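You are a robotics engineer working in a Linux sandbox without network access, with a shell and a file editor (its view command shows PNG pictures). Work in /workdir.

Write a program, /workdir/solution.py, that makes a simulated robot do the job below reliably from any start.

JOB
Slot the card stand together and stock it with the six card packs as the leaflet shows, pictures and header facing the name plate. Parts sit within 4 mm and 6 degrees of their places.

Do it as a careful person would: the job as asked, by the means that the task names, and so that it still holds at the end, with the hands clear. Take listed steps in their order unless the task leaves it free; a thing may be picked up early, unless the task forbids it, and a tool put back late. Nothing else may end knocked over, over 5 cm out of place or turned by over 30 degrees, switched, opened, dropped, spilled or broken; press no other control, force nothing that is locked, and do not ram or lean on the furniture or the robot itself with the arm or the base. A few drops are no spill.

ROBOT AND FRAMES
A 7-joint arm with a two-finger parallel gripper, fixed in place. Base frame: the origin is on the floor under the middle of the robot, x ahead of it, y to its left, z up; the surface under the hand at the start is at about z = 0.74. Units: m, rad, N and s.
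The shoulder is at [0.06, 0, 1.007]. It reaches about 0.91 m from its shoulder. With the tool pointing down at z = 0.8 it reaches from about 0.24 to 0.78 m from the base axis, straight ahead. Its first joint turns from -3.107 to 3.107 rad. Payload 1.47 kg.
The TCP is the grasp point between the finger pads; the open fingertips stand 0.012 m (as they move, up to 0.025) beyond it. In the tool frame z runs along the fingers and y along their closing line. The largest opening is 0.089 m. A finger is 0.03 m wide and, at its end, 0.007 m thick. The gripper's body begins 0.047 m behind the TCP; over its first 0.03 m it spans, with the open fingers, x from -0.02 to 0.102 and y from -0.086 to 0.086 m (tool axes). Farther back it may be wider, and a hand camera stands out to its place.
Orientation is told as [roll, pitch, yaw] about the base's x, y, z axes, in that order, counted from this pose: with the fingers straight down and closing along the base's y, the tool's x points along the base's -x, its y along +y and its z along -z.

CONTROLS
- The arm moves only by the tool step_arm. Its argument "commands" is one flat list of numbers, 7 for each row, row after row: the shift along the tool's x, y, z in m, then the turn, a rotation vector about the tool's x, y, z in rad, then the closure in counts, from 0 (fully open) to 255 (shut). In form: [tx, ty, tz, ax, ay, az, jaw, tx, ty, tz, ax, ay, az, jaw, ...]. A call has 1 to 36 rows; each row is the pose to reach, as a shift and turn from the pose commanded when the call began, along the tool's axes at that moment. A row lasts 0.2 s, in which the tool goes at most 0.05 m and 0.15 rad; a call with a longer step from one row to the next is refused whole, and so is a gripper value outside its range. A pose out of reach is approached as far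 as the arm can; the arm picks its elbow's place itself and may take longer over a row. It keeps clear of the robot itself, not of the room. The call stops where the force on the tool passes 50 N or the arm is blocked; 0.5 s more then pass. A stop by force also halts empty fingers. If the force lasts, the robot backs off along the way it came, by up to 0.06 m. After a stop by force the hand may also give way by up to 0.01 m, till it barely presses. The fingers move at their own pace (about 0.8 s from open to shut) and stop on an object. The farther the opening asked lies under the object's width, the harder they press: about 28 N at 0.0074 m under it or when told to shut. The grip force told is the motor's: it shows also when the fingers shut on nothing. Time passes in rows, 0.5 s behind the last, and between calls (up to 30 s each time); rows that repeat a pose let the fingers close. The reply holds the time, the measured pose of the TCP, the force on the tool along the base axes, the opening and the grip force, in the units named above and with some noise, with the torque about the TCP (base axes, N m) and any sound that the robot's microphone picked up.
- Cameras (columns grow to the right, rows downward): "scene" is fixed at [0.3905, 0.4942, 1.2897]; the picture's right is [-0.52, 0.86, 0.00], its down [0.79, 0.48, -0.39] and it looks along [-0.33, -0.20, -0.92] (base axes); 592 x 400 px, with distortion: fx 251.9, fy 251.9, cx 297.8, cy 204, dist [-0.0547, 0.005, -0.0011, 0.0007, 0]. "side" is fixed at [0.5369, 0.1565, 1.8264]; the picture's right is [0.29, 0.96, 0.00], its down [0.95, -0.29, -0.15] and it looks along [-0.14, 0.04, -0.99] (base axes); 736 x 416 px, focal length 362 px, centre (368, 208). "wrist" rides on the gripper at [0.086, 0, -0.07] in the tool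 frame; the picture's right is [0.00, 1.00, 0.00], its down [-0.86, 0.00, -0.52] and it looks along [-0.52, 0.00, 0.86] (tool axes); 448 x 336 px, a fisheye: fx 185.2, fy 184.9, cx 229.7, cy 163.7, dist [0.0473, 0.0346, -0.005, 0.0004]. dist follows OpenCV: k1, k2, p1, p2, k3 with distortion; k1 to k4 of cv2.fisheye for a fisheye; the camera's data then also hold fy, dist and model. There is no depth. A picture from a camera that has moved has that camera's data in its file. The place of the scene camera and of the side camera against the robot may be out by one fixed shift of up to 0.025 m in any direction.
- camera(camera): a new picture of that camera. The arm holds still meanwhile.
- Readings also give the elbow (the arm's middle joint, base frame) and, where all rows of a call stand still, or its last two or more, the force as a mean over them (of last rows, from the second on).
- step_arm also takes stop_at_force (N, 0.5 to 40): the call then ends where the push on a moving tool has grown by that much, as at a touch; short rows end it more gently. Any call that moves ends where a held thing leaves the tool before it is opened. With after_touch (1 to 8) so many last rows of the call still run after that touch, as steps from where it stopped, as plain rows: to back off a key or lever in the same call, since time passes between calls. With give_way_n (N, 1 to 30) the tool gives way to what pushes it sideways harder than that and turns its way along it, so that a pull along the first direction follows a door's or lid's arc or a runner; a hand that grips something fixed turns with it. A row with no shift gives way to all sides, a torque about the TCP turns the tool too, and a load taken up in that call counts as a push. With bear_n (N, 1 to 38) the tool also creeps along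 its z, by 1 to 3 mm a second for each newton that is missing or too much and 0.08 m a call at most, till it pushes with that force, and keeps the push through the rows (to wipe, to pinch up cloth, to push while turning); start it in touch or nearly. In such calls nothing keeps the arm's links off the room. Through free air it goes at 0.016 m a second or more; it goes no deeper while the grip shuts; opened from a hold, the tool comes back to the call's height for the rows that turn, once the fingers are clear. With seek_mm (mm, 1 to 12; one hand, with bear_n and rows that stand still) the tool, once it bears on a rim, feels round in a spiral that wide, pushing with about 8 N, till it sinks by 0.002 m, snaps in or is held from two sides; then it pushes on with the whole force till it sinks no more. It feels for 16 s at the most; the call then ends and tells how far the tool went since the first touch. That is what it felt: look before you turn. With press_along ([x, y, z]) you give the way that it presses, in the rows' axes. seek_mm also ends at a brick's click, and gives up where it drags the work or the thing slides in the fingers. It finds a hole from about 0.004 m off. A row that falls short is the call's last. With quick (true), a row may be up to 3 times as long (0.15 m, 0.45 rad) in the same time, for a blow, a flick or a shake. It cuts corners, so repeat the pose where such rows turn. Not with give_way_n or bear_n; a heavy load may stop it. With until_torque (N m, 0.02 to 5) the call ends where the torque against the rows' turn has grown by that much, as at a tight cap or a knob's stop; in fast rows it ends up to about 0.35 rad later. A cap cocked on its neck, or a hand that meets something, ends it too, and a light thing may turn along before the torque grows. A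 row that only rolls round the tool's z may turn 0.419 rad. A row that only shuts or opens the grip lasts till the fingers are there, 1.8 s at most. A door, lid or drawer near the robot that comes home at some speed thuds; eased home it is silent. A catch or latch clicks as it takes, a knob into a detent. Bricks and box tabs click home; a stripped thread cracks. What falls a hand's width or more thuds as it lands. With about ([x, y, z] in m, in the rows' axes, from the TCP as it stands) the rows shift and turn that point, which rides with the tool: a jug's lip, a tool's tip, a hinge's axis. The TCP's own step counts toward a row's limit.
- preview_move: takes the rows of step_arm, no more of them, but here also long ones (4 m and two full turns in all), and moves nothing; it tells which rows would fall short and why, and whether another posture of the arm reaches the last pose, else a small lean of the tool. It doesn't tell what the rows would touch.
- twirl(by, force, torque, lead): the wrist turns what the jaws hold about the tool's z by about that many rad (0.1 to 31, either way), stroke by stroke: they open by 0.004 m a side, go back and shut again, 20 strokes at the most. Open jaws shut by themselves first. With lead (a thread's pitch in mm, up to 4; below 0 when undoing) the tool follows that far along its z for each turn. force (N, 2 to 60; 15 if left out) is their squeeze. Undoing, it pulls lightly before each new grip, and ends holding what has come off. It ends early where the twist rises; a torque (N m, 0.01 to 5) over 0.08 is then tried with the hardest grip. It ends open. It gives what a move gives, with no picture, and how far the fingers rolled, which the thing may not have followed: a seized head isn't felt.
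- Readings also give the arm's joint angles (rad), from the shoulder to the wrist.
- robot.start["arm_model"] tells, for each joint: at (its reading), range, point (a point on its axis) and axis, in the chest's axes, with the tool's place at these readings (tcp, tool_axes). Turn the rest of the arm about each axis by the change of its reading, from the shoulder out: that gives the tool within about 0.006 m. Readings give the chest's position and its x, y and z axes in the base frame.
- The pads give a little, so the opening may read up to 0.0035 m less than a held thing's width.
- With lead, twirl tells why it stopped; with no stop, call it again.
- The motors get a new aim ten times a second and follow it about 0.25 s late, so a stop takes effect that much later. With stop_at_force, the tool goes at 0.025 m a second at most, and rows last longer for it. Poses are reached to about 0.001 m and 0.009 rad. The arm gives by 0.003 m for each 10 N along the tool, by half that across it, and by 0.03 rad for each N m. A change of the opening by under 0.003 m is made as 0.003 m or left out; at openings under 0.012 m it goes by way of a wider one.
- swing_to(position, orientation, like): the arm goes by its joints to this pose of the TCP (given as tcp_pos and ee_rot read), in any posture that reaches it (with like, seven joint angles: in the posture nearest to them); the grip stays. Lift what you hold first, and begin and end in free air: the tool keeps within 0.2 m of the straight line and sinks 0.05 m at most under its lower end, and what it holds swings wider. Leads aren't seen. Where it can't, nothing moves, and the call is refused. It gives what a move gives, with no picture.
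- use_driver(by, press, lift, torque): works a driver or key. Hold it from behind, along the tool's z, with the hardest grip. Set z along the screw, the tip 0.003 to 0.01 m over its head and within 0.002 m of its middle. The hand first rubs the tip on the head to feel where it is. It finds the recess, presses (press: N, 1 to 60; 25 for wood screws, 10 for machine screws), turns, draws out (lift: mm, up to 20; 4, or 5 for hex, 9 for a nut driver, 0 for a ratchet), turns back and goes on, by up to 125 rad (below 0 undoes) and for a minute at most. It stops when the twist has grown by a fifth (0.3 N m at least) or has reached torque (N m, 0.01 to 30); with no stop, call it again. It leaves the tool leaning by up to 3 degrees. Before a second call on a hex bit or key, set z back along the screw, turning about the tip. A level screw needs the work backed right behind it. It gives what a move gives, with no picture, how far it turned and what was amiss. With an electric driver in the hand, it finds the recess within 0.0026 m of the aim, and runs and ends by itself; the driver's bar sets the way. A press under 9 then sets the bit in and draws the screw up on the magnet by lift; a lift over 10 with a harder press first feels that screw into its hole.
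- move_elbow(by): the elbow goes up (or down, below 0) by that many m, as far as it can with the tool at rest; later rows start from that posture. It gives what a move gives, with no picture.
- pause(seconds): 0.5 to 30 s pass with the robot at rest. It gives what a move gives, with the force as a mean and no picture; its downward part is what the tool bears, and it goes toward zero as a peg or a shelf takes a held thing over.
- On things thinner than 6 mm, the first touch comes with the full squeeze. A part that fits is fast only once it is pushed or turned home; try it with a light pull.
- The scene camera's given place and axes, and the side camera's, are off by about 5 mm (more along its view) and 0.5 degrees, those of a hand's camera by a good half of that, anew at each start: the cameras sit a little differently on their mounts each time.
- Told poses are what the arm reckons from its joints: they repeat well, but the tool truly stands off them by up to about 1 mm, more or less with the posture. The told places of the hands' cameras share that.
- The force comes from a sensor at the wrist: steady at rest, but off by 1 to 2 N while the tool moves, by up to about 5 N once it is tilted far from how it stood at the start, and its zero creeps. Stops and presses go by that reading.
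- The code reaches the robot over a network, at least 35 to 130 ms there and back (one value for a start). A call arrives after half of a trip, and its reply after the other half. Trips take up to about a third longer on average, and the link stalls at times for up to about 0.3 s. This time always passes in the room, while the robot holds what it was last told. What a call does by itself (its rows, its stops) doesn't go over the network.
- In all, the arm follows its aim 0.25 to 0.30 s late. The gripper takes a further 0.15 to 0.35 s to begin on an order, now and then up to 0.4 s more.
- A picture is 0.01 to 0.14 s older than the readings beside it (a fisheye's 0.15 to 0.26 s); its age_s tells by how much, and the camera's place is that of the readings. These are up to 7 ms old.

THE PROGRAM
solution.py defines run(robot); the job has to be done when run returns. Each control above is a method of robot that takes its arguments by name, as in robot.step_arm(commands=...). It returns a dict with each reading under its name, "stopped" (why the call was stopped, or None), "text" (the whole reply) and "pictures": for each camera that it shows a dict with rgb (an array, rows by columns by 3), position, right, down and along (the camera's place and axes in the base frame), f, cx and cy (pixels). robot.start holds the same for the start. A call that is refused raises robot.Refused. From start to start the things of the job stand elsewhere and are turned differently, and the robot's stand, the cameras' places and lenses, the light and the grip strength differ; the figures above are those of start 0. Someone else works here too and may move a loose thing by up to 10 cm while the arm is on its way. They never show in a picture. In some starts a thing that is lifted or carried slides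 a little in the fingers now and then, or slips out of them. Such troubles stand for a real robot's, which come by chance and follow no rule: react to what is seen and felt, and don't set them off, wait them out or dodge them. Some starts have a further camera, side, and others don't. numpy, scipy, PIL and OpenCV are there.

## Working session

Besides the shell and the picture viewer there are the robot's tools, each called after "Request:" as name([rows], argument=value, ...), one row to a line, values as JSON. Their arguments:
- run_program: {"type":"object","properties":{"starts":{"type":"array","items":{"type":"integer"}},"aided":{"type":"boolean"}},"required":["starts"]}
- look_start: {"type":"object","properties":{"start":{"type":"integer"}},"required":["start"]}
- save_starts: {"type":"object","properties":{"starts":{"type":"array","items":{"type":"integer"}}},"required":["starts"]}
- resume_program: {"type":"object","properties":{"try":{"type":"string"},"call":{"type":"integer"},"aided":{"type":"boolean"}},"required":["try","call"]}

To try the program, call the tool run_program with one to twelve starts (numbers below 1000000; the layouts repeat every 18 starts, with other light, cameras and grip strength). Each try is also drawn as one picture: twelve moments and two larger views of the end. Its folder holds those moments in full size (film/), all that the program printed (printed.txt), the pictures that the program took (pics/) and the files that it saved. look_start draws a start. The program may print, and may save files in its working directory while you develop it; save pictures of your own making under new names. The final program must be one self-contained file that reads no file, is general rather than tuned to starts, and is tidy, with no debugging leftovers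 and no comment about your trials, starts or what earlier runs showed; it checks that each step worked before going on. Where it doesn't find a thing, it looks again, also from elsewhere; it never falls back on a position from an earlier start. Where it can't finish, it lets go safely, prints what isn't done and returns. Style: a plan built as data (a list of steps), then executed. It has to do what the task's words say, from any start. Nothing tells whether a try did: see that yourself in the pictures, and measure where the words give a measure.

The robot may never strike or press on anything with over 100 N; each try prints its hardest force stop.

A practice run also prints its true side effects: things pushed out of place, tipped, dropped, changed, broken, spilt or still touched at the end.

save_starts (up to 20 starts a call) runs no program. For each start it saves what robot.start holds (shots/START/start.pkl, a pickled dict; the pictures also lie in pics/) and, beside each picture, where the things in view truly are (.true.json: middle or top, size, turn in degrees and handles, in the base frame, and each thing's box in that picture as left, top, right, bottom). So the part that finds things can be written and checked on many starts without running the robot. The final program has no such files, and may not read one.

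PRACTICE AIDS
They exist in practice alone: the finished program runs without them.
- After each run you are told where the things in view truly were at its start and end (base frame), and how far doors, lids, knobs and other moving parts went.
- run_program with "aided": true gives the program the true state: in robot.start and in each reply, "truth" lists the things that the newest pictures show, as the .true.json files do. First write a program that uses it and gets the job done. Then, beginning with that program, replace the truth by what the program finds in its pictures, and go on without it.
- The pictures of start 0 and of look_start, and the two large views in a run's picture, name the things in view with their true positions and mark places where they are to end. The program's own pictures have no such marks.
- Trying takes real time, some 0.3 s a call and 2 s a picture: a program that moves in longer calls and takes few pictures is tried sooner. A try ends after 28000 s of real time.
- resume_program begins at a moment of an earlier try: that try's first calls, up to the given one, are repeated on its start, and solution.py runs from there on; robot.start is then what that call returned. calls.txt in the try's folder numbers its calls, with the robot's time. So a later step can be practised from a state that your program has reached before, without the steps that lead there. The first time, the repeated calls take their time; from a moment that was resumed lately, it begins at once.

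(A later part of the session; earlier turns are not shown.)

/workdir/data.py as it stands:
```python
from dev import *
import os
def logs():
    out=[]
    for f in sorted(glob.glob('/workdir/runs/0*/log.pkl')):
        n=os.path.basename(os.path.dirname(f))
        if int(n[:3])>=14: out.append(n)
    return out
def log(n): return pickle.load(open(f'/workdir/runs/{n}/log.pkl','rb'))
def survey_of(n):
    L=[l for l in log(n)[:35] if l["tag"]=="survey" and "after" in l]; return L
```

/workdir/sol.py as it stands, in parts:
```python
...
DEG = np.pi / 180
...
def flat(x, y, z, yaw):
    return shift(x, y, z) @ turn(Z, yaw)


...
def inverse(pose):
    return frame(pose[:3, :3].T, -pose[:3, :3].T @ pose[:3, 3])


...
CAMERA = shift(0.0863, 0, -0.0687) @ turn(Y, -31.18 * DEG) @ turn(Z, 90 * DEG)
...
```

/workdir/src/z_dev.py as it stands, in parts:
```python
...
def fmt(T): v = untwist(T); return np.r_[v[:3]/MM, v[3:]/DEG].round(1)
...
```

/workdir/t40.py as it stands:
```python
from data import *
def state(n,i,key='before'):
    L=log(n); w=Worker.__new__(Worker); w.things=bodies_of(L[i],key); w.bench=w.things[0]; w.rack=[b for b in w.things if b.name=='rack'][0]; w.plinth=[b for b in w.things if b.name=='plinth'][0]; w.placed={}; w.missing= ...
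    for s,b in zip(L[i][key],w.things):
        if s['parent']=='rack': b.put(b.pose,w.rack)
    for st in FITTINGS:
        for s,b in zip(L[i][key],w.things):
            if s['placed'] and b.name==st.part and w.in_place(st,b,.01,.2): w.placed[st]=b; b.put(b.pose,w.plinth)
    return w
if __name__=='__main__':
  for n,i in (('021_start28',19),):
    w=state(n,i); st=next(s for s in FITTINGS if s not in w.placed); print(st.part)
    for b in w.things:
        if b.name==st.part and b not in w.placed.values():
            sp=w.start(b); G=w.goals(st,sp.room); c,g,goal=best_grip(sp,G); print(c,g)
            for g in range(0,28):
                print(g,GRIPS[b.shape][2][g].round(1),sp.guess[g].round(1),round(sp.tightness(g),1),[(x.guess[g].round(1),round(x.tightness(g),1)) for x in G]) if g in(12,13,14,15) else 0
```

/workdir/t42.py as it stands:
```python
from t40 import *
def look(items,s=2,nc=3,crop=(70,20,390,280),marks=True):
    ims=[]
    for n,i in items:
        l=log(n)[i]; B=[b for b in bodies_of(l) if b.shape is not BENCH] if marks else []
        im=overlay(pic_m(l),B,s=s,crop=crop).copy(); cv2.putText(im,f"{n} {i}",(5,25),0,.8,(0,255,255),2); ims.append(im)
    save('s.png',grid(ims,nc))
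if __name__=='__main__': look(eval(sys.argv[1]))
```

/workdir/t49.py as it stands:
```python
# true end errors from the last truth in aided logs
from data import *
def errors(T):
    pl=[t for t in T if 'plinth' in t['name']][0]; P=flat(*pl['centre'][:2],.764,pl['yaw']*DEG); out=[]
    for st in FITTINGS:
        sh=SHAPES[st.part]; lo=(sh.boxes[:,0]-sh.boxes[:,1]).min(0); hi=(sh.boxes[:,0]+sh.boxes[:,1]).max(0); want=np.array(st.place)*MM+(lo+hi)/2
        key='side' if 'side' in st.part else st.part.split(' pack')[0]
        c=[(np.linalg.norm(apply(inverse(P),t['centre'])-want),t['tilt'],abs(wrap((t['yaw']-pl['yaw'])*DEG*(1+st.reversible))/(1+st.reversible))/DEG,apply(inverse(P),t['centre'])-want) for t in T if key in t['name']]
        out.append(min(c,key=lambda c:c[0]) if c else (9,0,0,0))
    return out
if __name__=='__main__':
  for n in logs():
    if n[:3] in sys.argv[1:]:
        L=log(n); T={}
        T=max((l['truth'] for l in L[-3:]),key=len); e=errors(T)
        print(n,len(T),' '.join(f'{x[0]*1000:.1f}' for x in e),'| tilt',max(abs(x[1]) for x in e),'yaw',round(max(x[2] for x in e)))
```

```bash
cd /workdir; cat > t85.py <<'E'
from t49 import *
def rows(n):
    L=log(n); T=max((l['truth'] for l in L[-3:]),key=len); pl=[t for t in T if 'plinth' in t['name']][0]; P=flat(*pl['centre'][:2],.764,pl['yaw']*DEG); out=[]
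    for i,l in enumerate(L):
        if 'after' not in l or 'name' not in l or 'pack' not in l['name']: continue
        s=l['after'][l['index']]; own=s['pose']; c=[np.array(t['centre']) for t in l['truth'] if l['name'].split()[0] in t['name']]
        if not c: continue
        c=min(c,key=lambda c:np.linalg.norm(c-own[:3,3])); op=[s for s in l['after'] if s['name']=='plinth'][0]['pose']
        out.append((i,l['tag'],(own[:3,3]-c)@own[:3,:3]*1000,(op[:3,3]-P[:3,3])@P[:3,:3]*1000,own[:3,1]@l['hand'][:3,0],s['held']))
    return L,out
if __name__=='__main__':
  for n in sys.argv[1:]:
    L,R=rows(n); print(n,'mount',fmt(inverse(CAMERA)@L[-1]['mount']),'f',L[-1]['pic']['f'])
    for r in R[-15:]: print('  ',r[0],r[1][:7],'pack err',r[2].round(1),'plinth err',r[3].round(1),round(r[4],1))
E
python3 t85.py 041_start91 054_start58; python3 t42.py "[('041_start91',len(log('041_start91'))-k) for k in (6,5,4)]+[('054_start58',len(log('054_start58'))-k) for k in (11,10,9)]"
```

```text
041_start91 mount [-0.55  0.1  -3.09 -0.03  0.21 -0.06] f 185.2
   112 measure pack err [-1.   0.9 -2.2] plinth err [-1.2 -2.6  0. ] -1.0
   113 measure pack err [-1.6  1.1 -1.6] plinth err [-1.2 -2.7  0. ] -1.0
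   114 put pack err [-0.9 -0.9 -0.3] plinth err [-1.3 -2.8  0. ] -1.0
   115 take pack err [-1.6  2.1 -0.1] plinth err [-1.3 -2.8  0. ] -1.0
   116 take pack err [-1.7  2.1 -2.7] plinth err [-1.3 -2.8  0. ] -1.0
   120 take pack err [-0.1  2.1 -0.2] plinth err [-2. -2.  0.] -1.0
   121 take pack err [0.3 2.5 0.7] plinth err [-2. -2.  0.] 0.0
   122 take pack err [2.9 2.3 0.6] plinth err [-2. -2.  0.] -0.0
   123 measure pack err [ 0.8 -2.1  0.5] plinth err [-1.9 -2.1  0. ] -0.0
   124 put pack err [ 0.  -1.4 -0.1] plinth err [-1.8 -1.9  0. ] 0.0
   125 take pack err [ 0.9 -1.4  0. ] plinth err [-1.8 -1.9  0. ] -1.0
   126 take pack err [ 0.8  0.  -0. ] plinth err [-1.8 -1.9  0. ] -1.0
   127 measure pack err [-1.5  1.4 -1.6] plinth err [-1.8 -2.1  0. ] -1.0
   128 measure pack err [-0.8  1.4 -2.3] plinth err [-1.8 -2.3  0. ] -1.0
   129 put pack err [-1.5 -0.3 -0.5] plinth err [-1.8 -2.5  0. ] -1.0
054_start58 mount [ 0.29  1.83 -5.43 -0.2   0.22  0.14] f 185.2
   69 take pack err [-1.4 -0.2  0. ] plinth err [-0.1  0.2  0. ] -1.0
   70 take pack err [-1.5  0.3 -0.7] plinth err [-0.1  0.2  0. ] -1.0
   71 measure pack err [-0.8  1.2 -1.1] plinth err [-0.1  0.4  0. ] -1.0
   72 measure pack err [-0.8  0.6 -0.2] plinth err [-0.2  0.4  0. ] -1.0
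   73 put pack err [-1.1 -0.2 -0.2] plinth err [-0.2  0.5  0. ] -1.0
   74 take pack err [0.8 1.1 0. ] plinth err [-0.2  0.5  0. ] -1.0
   75 take pack err [ 1.8  1.3 -0.3] plinth err [-0.2  0.5  0. ] -1.0
   76 measure pack err [-1.1 -0.5  0.1] plinth err [-0.2  0.4  0. ] -1.0
   77 measure pack err [-2.2 -1.6  0. ] plinth err [-0.1  0.4  0. ] -1.0
   78 put pack err [-0.4 -1.2 -0. ] plinth err [-0.1  0.3  0. ] -1.0
   79 take pack err [ 1.7 -0.5 -0.1] plinth err [-0.1  0.3  0. ] -1.0
   80 take pack err [ 3.6 -1.   0.3] plinth err [-0.1  0.3  0. ] -1.0
   81 measure pack err [ 0.6 -0.8 -0. ] plinth err [-0.1  0.3  0. ] -1.0
   82 measure pack err [ 0.4  0.1 -0.2] plinth err [-0.1  0.4  0. ] -1.0
   83 put pack err [-0.2 -0.1 -0.6] plinth err [-0.1  0.4  0. ] -1.0
```

View /workdir/v/s.png

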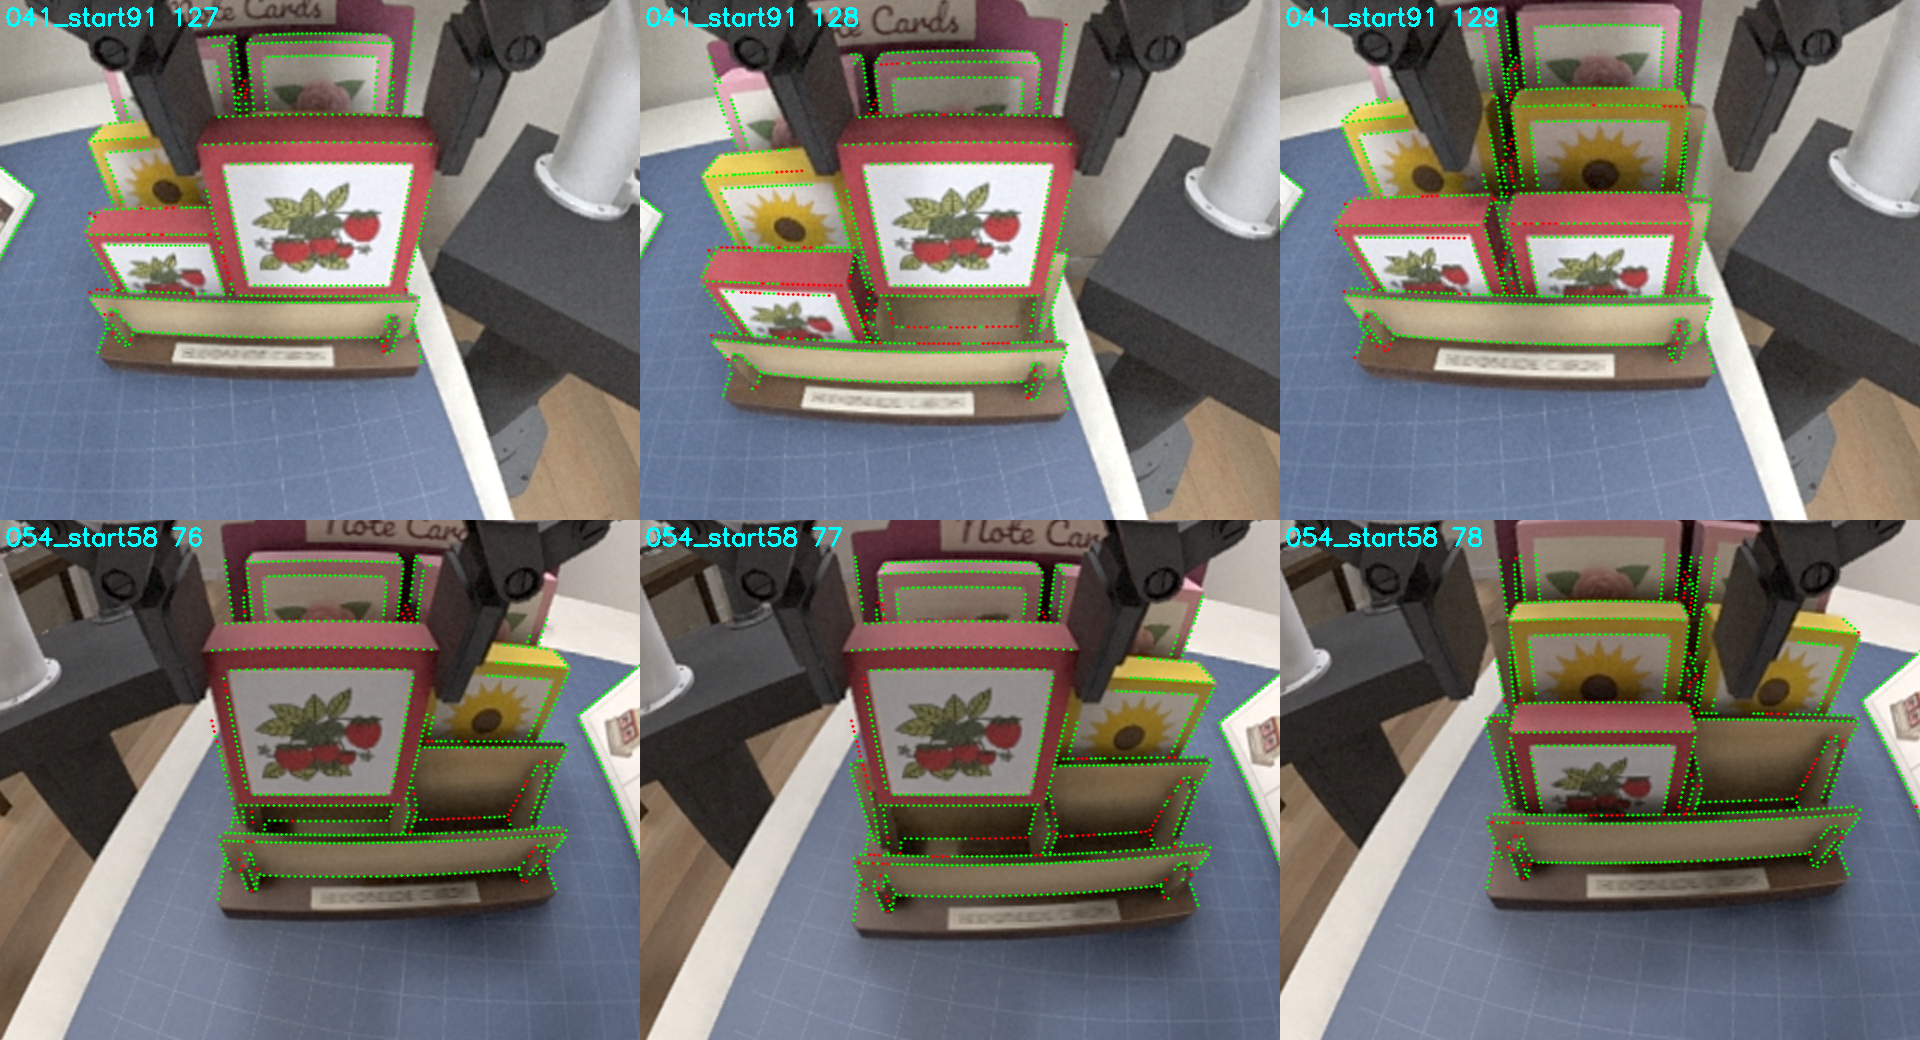

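```bash
cd /workdir; cat > t86.py <<'E'
from t85 import *
out=[]
for n in logs():
    if n[:3] in ('029','030','041','048','054'):
        L=log(n); T=max((l['truth'] for l in L[-3:]),key=len)
        if len(T)<16: continue
        e=errors(T)
        if max(x[0] for x in e)>.008: continue
        y=np.array([x[3][1]*1000 for x in e]); pl=[t for t in T if 'plinth' in t['name']][0]; P=flat(*pl['centre'][:2],.764,pl['yaw']*DEG)
        pe=lambda l:(([s for s in l.get('after',l['before']) if s['name']=='plinth'][0]['pose'][:3,3]-P[:3,3])@P[:3,1]*1000)
        first=next(i for i,l in enumerate(L) if l['tag']=='take'); mid=next(i for i,l in enumerate(L) if l.get('name')=='shelf' and l['tag']=='put' and sum(s['placed'] for s in l['before'])>5)
        _,R=rows(n); z=[r[2][2] for r in R if r[1]=='measure_load']
        out.append((y[9:].mean(),y[9:].std(),y[:6].mean(),pe(L[first]),pe(L[mid]),pe(L[-1]),np.median(z),fmt(inverse(CAMERA)@L[-1]['mount'])[2],int(n.split('start')[1])))
out=np.array(sorted(out)); print('packs y, spread, panels y, plinth belief err first/mid/last, held z err, mount depth, start'); print(out.round(1)[[0,1,2,3,-4,-3,-2,-1]]); print(out.std(0).round(2),out.mean(0).round(2)); print(np.corrcoef(out.T)[0].round(2))
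E
python3 t86.py
```

```text
packs y, spread, panels y, plinth belief err first/mid/last, held z err, mount depth, start
[[-2.7  0.9 -0.7 -1.2 -2.7 -2.2 -0.5 -3.1 91. ]
 [-1.3  0.9 -0.  -0.8 -0.8 -0.5 -0.1 -2.5 80. ]
 [-1.3  0.5 -0.4  0.1 -0.8 -0.6 -0.2  1.9 76. ]
 [-1.2  0.7 -0.2  0.5 -0.1 -0.1 -0.2  0.6 78. ]
 [ 0.7  1.2  0.6  0.8  0.1  1.  -0.1 -5.4 58. ]
 [ 0.8  0.9  0.3 -1.6 -0.5  0.8 -0.5  0.2 88. ]
 [ 1.   0.9  0.9 -0.1 -0.4 -0.5  0.   2.5 81. ]
 [ 1.1  0.9  0.9  0.2 -0.3  1.1  0.2 -6.3 73. ]]
[ 0.76  0.26  0.46  0.75  0.71  0.78  0.37  2.97 14.94] [-0.19  0.71  0.34 -0.34 -0.54  0.02 -0.27 -1.98 81.66]
[ 1.    0.12  0.72  0.09  0.46  0.5   0.21 -0.03 -0.12]
```

```bash
cd /workdir && ls && wc -l src/*.py && cat src/h_plan.py
```

```text
A3.pkl
above.pkl
base.py
build.sh
data.py
dev.py
e.py
e1.py
e2.py
e3.py
e4.py
e5.py
e6.py
e7.py
e8.py
e9.py
ed.py
final_v1.py
final_v2.py
lib0.py
meas.py
mkresume.py
mount3.pkl
o1.txt
o2.txt
o_after.txt
o_before.txt
pics
runs
sheet.py
shots
sol.py
solution.py
src
src_bak_ctx10
src_bak_ctx4
src_bak_ctx5
src_bak_ctx6
src_bak_ctx7
src_bak_ctx7b
src_bak_ctx8
start0
t1.py
t10.py
t11.py
t12.py
t13.py
t14.py
t15.py
t16.py
t17.py
t18.py
t19.py
t2.py
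t20.py
t21.py
t22.py
t23.py
t24.py
t25.py
t26.py
t27.py
t28.py
t29.py
t3.py
t30.py
t31.py
t32.py
t33.py
t34.py
t35.py
t36.py
t37.py
t38.py
t39.py
t4.py
t40.py
t41.py
t42.py
t43.py
t44.py
t45.py
t46.py
t47.py
t48.py
t49.py
t5.py
t50.py
t51.py
t52.py
t53.py
t54.py
t55.py
t56.py
t57.py
t58.py
t59.py
t6.py
t60.py
t61.py
t62.py
t63.py
t64.py
t65.py
t66.py
t67.py
t68.py
t69.py
t7.py
t70.py
t71.py
t72.py
t73.py
t74.py
t75.py
t76.py
t77.py
t78.py
t79.py
t8.py
t80.py
t81.py
t82.py
t83.py
t84.py
t85.py
t86.py
t9.py
v
   173 src/a_geometry.py
   146 src/b_parts.py
   218 src/c_camera.py
   407 src/d_finder.py
   159 src/e_room.py
   236 src/f_grips.py
   112 src/g_arm.py
    21 src/h_plan.py
   251 src/i_eyes.py
   365 src/j_worker.py
    43 src/z_collect.py
    83 src/z_dev.py
    24 src/z_drop.py
    24 src/z_drop2.py
    23 src/z_drop3.py
    15 src/z_resume.py
    18 src/z_slide.py
     6 src/z_x.py
  2324 total


# ---------------------------------------------------------------- the plan

# place: in mm from the middle of the plinth's top, with the name plate towards -y.
# aim: how far from that place to steer. way: where the part pauses on its way down, from the aim.
Step = namedtuple("Step", "action part place aim way reversible", defaults=("", None, (0, 0, 0), (), False))
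TIERS = (("rose", 35, 74), ("sunflower", 0, 40), ("strawberry", -35, 6))
FITTINGS = [
    Step("install", "left side", (-85, 0, -11), way=((0, 0, 22),)),
    Step("install", "right side", (85, 0, -11), way=((0, 0, 22),)),
    Step("install", "low rail", (0, -52.5, 2.7), way=((0, 0, 39),), reversible=True),
    Step("install", "tall rail", (0, -17.5, 2.7), way=((0, 0, 73),), reversible=True),
    Step("install", "tall rail", (0, 17.5, 36.7), way=((0, 0, 73),), reversible=True),
    Step("install", "header", (0, 52.5, 70.7), way=((0, 0, 73),)),
    *(Step("install", "shelf", (0, y, z), (0, 0.8, 0), ((0, -28, 76), (0, -5, 44), (0, 0, 42)), reversible=True)
      for _, y, z in TIERS),
    *(Step("install", f"{kind} pack", (42 * side, y, z + 43), (1.5 * side, 0, 2.5), ((0, -12, 62), (0, 0, 62)))
      for kind, y, z in TIERS for side in (-1, 1)),
]
PLAN = [Step("survey"), Step("gather"), *FITTINGS, Step("inspect")]
```

```bash
cd /workdir && cat src/j_worker.py
```

```text
# ---------------------------------------------------------------- handling the parts

RELEASED = give(1.2, 1.2, 2, 1, 1, 0.8)
NUDGES = ((0, 0), (0, 0), (0.9, 0), (-0.9, 0), (0, 1), (0, -1), (0.9, 1), (-0.9, -1), (0.9, -1), (-0.9, 1))
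WIDE_NUDGES = [(0, y) for y in (0, 0, 1, -1, 2, -2, 3, -3, 0)]


class Worker(Watcher):
    """Carries out the steps of the plan."""

    def __init__(self, robot):
        super().__init__(robot)
        self.grip = self.origin = self.focus = None
        self.redone, self.failed = [], []

    # ------------------------------------------------------------ what to do next

    def to_come(self, steps):
        """The parts that these steps will add to the stand."""
        return [Body(step.part, SHAPES[step.part], self.place(step)) for step in steps if step not in self.placed]

    def goals(self, step, room):
        """The spots in the stand that would do for a step."""
        stand, shape = self.plinth.pose, SHAPES[step.part]
        way = [stand[:3, :3] @ offset * MM for offset in step.way]
        aim = self.place(step) @ shift(*np.multiply(step.aim, MM))
        back = stand[:3, 1] * (1 if shape in STANCES else 4)
        return [Spot(room, shape, aim @ flip, way, back=back) for flip in FLIPS[:1 + step.reversible]]

    def start(self, body, *without):
        """Where a part rests, as a spot to take it from. Grips that have failed on it cost more."""
        spot, widths = Spot(self.room(body, *without), body.shape, body.pose, taking=True), GRIPS[body.shape][1]
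        for grip in (grip for other, grip in self.failed if other is body):
            spot.guess += 0.7 * (widths == widths[grip]) + 1.5 * (np.arange(len(widths)) == grip)
        return spot

    def stops(self, room, shape, *keep_off):
        """All stopovers for a part that are clear of these spaces."""
        stops = fixture_stops(room, shape, self.rack) + mat_stops(room, shape, self.bench.pose)
        stops += fixture_stops(room, shape, self.plinth)
        return [stop for stop in stops if all(stop[0].itself.gap(*space) > 0.018 for space in keep_off)]

    def in_the_way(self, steps):
        """The loose parts that lie where these steps are to put theirs."""
        parts = self.to_come(steps)
        return [body for body in self.loose() if parts and Room(parts).gap(body.pose, body.shape.boxes) < 0.005]

    def step_for(self, body):
        return next(step for step in FITTINGS if step.part == body.name and step not in self.placed)

    def aside(self, body, *keep_off):
        """The move by which a part is best set aside for later, clear of these spaces, or None."""
        step, start = self.step_for(body), self.start(body)
        later = Room(start.room.bodies + self.to_come(FITTINGS[:FITTINGS.index(step)]))
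        goals = self.goals(step, later)
        grip, goal = plan_grip(start, goals, lambda: self.stops(later, body.shape, *keep_off), direct=False)
        if goal is None and not self.placed and body.shape not in STANCES:
            tops = [self.plinth.pose @ turn(Z, yaw * DEG) @ RESTS[body.shape][0] for yaw in range(0, 360, 15)]
            grip, goal = best_grip(start, [Spot(start.room, body.shape, top) for top in tops])[1:]
        return goal and (self.shift_part, body, grip, goal, None)

    def moves(self, step):
        """The moves that would bring a step nearer, best first. A move is a method and its arguments."""
        yield from (self.aside(body) for body in self.in_the_way([step]) if body.name != step.part)
        options = []
        for body in self.things:
            if body.name == step.part and body not in self.placed.values():
                start = self.start(body)
                goals, distance = self.goals(step, start.room), np.linalg.norm(body.pose[:3, 3] - SHOULDER)
                urgent = body in self.in_the_way(FITTINGS) or body.pose[2, 2] < 0.99
                options.append((min(best_grip(start, goals)[0], 20) + distance - 30 * urgent, body, start, goals))
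        options.sort(key=lambda option: option[0])
        for _, body, start, goals in options:
            grip, goal = plan_grip(start, goals, lambda: self.stops(start.room, body.shape))
            yield goal and (self.shift_part, body, grip, goal, step if goal in goals else None)
        for (_, body, _, _), other in itertools.product(options, self.things):
            near = apart(body.pose, other.pose)[0] < 0.3
            if near and other.shape in GRIPS and other not in (body, *self.placed.values()):
                yield from self.unblock(body, [other])
        for body in (body for body in self.loose() if body.name == step.part):
            yield from self.way_out(body)

    def make_room(self, others, width, *tools):
        """Moves that take some of these parts out of the space that hand and arm need at these poses."""
        spaces = [space for tool in tools for space in [(tool, hand_boxes(width)), *arm_links(tool)]]
        return (self.aside(other, *spaces) for other in others
                if min(Room([other]).gap(*space) for space in spaces) < 0.014)

    def unblock(self, body, others):
        """Moves that make room for a grip which would fit a part if it were not for these others."""
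        freed = self.start(body, *others)
        goals = self.goals(self.step_for(body), freed.room)
        grip, goal = plan_grip(freed, goals, lambda: self.stops(freed.room, body.shape))
        if goal:
            tools = freed.tools[grip], freed.tools[grip] @ STAND_OFF, goal.tools[grip]
            yield from self.make_room(others, opening(GRIPS[body.shape][1][grip]), *tools)

    def way_out(self, body):
        """For a part that no grip fits: a push after which one does, else moves that make room for a grip or a push."""
        for others in ([], [other for other in self.loose() if other is not body]):
            yield from self.unblock(body, others) if others else ()
            room = self.room(body, *others)
            goals, stops = self.goals(self.step_for(body), room), self.stops(room, body.shape)
            for spot, first, last in pushes(room, body):
                if plan_grip(spot, goals, stops.copy)[1]:
                    yield from self.make_room(others, 0.004, first, last)
                    yield not others and (self.push, body, first, last)
                    break

    def advance(self, moves):
        """Makes the first of these moves. Tells whether there was one."""
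        for action, *arguments in filter(None, moves):
            action(*arguments)
            return True
        return False

    # ------------------------------------------------------------ one move

    def confirm(self, body):
        """Measures a part that is about to be taken, and checks the others in view. Gives the picture."""
        for _ in range(3):
            before = body.pose
            picture, found = self.measure({body: looseness(body)})
            for other in [body, *self.loose()]:
                if amiss(found[other], 0.6 if other is body else 0.45):
                    self.focus = other.pose[:3, 3]
                    self.lose(other)
                    raise Trouble(f"the {other.name} is not where it was")
            if apart(before, body.pose)[0] < 0.003:
                break
        return picture

    def take(self, body, grip):
        """Picks a part up. Leaves it, and gives False, if it turns out to stand another way round."""
        arm, (pose, width, _) = self.arm, (column[grip] for column in GRIPS[body.shape])
        self.focus = body.pose[:3, 3]
        self.spread(opening(width))
        self.go(body.pose @ pose @ STAND_OFF)
        picture = self.confirm(body)
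        if self.read([picture], body):
            return False
        arm.move(body.pose @ pose @ shift(z=-0.03))
        unloaded = arm.weight
        touched = arm.feel(body.pose @ pose, 6)
        miss = untwist(inverse(body.pose @ pose) @ arm.tool)
        self.held, self.grip, self.origin = body, grip, body.pose
        body.local, body.parent = inverse(pose @ twist(miss * (1, 0, 1, 0, 1, 0))), picture.hand
        if touched:
            raise Trouble(f"the fingers met something on their way to the {body.name}")
        arm.open_to(max(0.0, width - (0.006 if body.shape is PACK else 0.008)))
        gripped = max(0.0015, width - 0.0052) < arm.width < width + 0.002
        if not gripped or amiss(self.measure({body: self.slack(0, 0.4)})[1][body], 0.5):
            raise Trouble(f"the fingers missed the {body.name}")
        arm.holding = arm.width
        self.straighten()
        low = arm.aim
        if arm.feel(shift(z=0.018) @ low, 12) or arm.weight > unloaded + 3:
            arm.move(low, 0.02)
            arm.holding = None
            raise Trouble(f"the {body.name} is caught")
        return True

    def straighten(self):
        """Turns a panel that leans a little upright on its foot, as it would bind in a slot."""
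        pose, shape = self.held.pose, self.held.shape
        normal, points = pose[:3, shape.boxes[0, 1].argmin()], apply(pose, shape.points)
        if shape in STANCES and 2 * DEG < abs(normal[2]) < 8 * DEG:
            foot = shift(*points[points[:, 2].argmin()] + 0.006 * Z)
            self.arm.move(foot @ turn(np.cross(Z, normal), normal[2]) @ inverse(foot) @ self.arm.aim, 0.02)

    def slack(self, slide, swing):
        """The give of the held part in the fingers, if it may have slid down and swung by so many mm and degrees."""
        axes = self.held.local[:3, :3]
        closing, down = np.abs(axes[1]), np.abs((self.arm.tool[2, :3] * (1, 0, 1)) @ axes)
        return give(*(0.8 - 0.3 * closing + slide * down + (swing - 0.4) * (1 - closing)),
                    *(0.4 + (swing - 0.4) * (0.3 + 0.7 * closing)))

    def measure_load(self):
        """Measures the held part against the stand. It counts as swung only if that fits the picture clearly better."""
        body = self.held
        picture, found = self.measure({self.plinth: STANDING, body: self.slack(2, 0.4)})
        steady, seat = share(found[body]), body.local
        swung = share(fit([picture], [body], self.things, {body: self.slack(4, 4)})[body])
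        if swung < max(steady + 0.15, 0.7):
            body.local = seat
            if amiss(found[body], 0.4):
                raise Trouble(f"the {body.name} has shifted in the fingers")

    def was_in_slot(self):
        """Whether a panel that has stopped too high has only slid in the fingers: then it stops higher by the slot."""
        arm, low, level = self.arm, self.arm.aim, self.arm.tool[2, 3]
        beside = shift(*0.005 * (low @ self.held.local)[:3, self.held.shape.boxes[0, 1].argmin()]) @ low
        arm.follow([shift(z=0.022) @ low, shift(z=0.022) @ beside], 0.03)
        arm.feel(beside, 5, 0.02)
        return arm.tool[2, 3] - level > 0.007

    def put(self, goal, step=None):
        """Sets the held part down: in the stand if a step is given, else on a stopover."""
        arm, body, anchor = self.arm, self.held, self.plinth if step else self.bench
        seat, width = inverse(anchor.pose) @ goal.pose, GRIPS[body.shape][1][self.grip]

        def tool_at(offset):
            return shift(*offset) @ anchor.pose @ seat @ inverse(body.local)

        def go_down(nudge):
            for k, offset in enumerate(goal.way):
                if k and arm.feel(tool_at(offset + nudge), 5):
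                    return
                if k < 2:
                    self.measure_load()
                    arm.move(tool_at(offset + nudge), 0.03)
            room, ends = self.room(body), [tool_at(nudge - sink * Z) for sink in np.arange(6, -8, -1) * MM]
            arm.feel(next((end for end in ends if room.gap(end, hand_boxes(width), 0.004) > 0), ends[-1]), 5, 0.02)

        self.go(tool_at(goal.way[0]), 0.1)
        self.focus = goal.pose[:3, 3]
        for misses, nudge in enumerate(NUDGES if step else WIDE_NUDGES):
            go_down(anchor.pose[:3, :2] @ nudge * MM)
            short = arm.tool[2, 3] - tool_at(0 * Z)[2, 3]
            if short < min(0.011, goal.way[0][2] / 3.5):
                break
            if short < 0.024 and body.shape in STANCES and self.was_in_slot():
                body.local = shift(*-short * arm.tool[2, :3]) @ body.local
            arm.move(shift(z=tool_at(goal.way[0])[2, 3] - arm.aim[2, 3]) @ arm.aim, 0.04)
        else:
            raise Trouble(f"the {body.name} does not go in")
        arm.open_to(opening(width, True))
        self.held = None
        body.put(anchor.pose @ seat, self.plinth if step else None)
        if step:
            self.placed[step] = body
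        arm.move(arm.aim @ STAND_OFF, 0.05)
        picture, found = self.measure({self.plinth: STANDING, body: RELEASED if step else looseness(body)})
        # A panel is seen edge-on here, which hides any swing that it took from a bump or in an odd grip.
        doubt = body.shape in STANCES and (misses or GRIPS[body.shape][2][self.grip] > 3)
        if amiss(found[body], 0.5 if step else 0.65) or step and (doubt or not self.in_place(step, body, *TOLERANCE)):
            self.review(self.take_stock(self.focus), [step])
        elif self.read([picture], body):
            self.review([], [step])

    def shift_part(self, body, grip, goal, step):
        """Carries out one move, and remembers the grip if it fails."""
        try:
            if self.take(body, grip):
                self.put(goal, step)
        except Trouble:
            self.failed += [(body, grip)] if self.held else []
            raise

    def push(self, body, first, last):
        """Slides a part along with the shut fingers, and looks where it has got to."""
        arm = self.arm
        self.focus = body.pose[:3, 3]
        self.spread(0.004)
        self.go(shift(z=0.04) @ first)
        self.confirm(body)
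        if arm.feel(first, 5):
            raise Trouble(f"the fingers met something on their way to the {body.name}")
        arm.feel(last, 8)
        self.focus = self.focus + (arm.tool - first)[:3, 3]
        arm.move(shift(*0.005 * unit((first - last)[:3, 3]) + 0.003 * Z) @ arm.aim)
        self.lose(body)
        self.take_stock(self.focus)

    def review(self, pictures, steps):
        """Takes those of these steps as not done whose part sits badly and can be taken out again."""
        for step, body in [(step, self.placed[step]) for step in steps if step in self.placed]:
            self.read(pictures, body)
            if not self.in_place(step, body, *TOLERANCE) and body in self.movable() and self.redone.count(step) < 2:
                start = self.start(body)
                if best_grip(start, [start])[2]:
                    self.redone.append(step)
                    body.put(self.placed.pop(step).pose)

    # ------------------------------------------------------------ the steps

    def gather(self):
        """Fetches the loose parts that lie at the edge of the arm's reach or will be screened by the stand."""
        def effort(body, bodies):
            spot = Spot(Room(bodies), body.shape, body.pose, taking=True)
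            return best_grip(spot, [spot])[0] / 2

        for _ in range(8):
            fixed = [body for body in self.things if body not in self.loose()]
            screened = [body for body in self.loose()
                        if effort(body, fixed + self.to_come(FITTINGS)) > max(effort(body, fixed) + 1.5, 5)]
            far = [body for body in self.loose() if radius_of(body.pose) > 0.81]
            if not self.advance(map(self.aside, self.in_the_way(FITTINGS) + screened + far)):
                return

    def install(self, step):
        """Brings a part to its place, by way of stopovers if need be, after any earlier one that has come out."""
        for _ in range(12):
            due = next((due for due in FITTINGS[:FITTINGS.index(step) + 1] if due not in self.placed), None)
            if due is None:
                return
            if not self.advance(self.moves(due)):
                raise Trouble(f"no {due.part} can be taken")
        raise Trouble(f"the {step.part} does not get to its place")

    def inspect(self):
        """Looks the finished stand over, and mends what can be mended."""
        self.review(self.take_stock(apply(self.plinth.pose, 0.07 * Z)), FITTINGS)
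        self.install(FITTINGS[-1])

    # ------------------------------------------------------------ when something goes wrong

    def free_hand(self):
        """Puts what is held back or on a stopover, failing that straight down, and lifts the hand clear."""
        arm, focus = self.arm, self.focus
        with contextlib.suppress(*TROUBLES):
            if arm.holding:
                arm.feel(shift(z=0.03) @ arm.aim, 10)
                room, shape = self.room(self.held), self.held.shape
                spots = [Spot(room, shape, self.origin), *(put for put, _ in self.stops(room, shape))]
                self.put(min(spots, key=lambda spot: spot.cost(self.grip) + (spot is not spots[0])))
                self.focus = focus
        with contextlib.suppress(*TROUBLES):
            if arm.holding:
                arm.feel(shift(z=TABLE - arm.aim[2, 3]) @ arm.aim, 5)
        if self.held:
            body, self.held = self.held, None
            body.put(arm.tool @ body.local)
            self.focus = np.r_[body.pose[:2, 3], MAT + 0.03]
            body.put(self.origin)
            self.lose(body)
        if self.grip is not None or arm.jaw:
            arm.open_to(arm.width + 0.012)
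        arm.feel(shift(z=0.05) @ arm.aim, 10)

    def attempt(self, step):
        """Carries a step out, taking stock and trying again after each trouble. Gives the last trouble, or None."""
        action, last = getattr(self, step.action), None
        for _ in range(8):
            try:
                if last:
                    self.free_hand()
                if last and step.action != "survey":
                    self.take_stock(self.plinth.pose[:3, 3] if self.focus is None else self.focus)
                return action(step) if step.part else action()
            except TROUBLES as trouble:
                last = trouble
        return last

    def withdraw(self):
        """Lets go safely of anything still held and raises the hand well clear."""
        with contextlib.suppress(*TROUBLES):
            self.free_hand()
        with contextlib.suppress(*TROUBLES):
            self.arm.follow([self.arm.aim, *arch_over(self.arm.aim, self.arm.aim, 1.05, self.arm.spin)[0]], 0.1)


def run(robot):
    worker = Worker(robot)
    for step in PLAN:
        trouble = worker.attempt(step)
        if trouble:
            print(f"Stopped at: {step.action} {step.part}".strip() + f", because {trouble}.")
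            break
    worker.withdraw()
    undone = [step.part for step in FITTINGS
              if step not in worker.placed or not worker.in_place(step, worker.placed[step], 4 * MM, 6 * DEG)]
    print("Not in place: " + ", ".join(undone) if undone else "The stand is built and stocked.")
```

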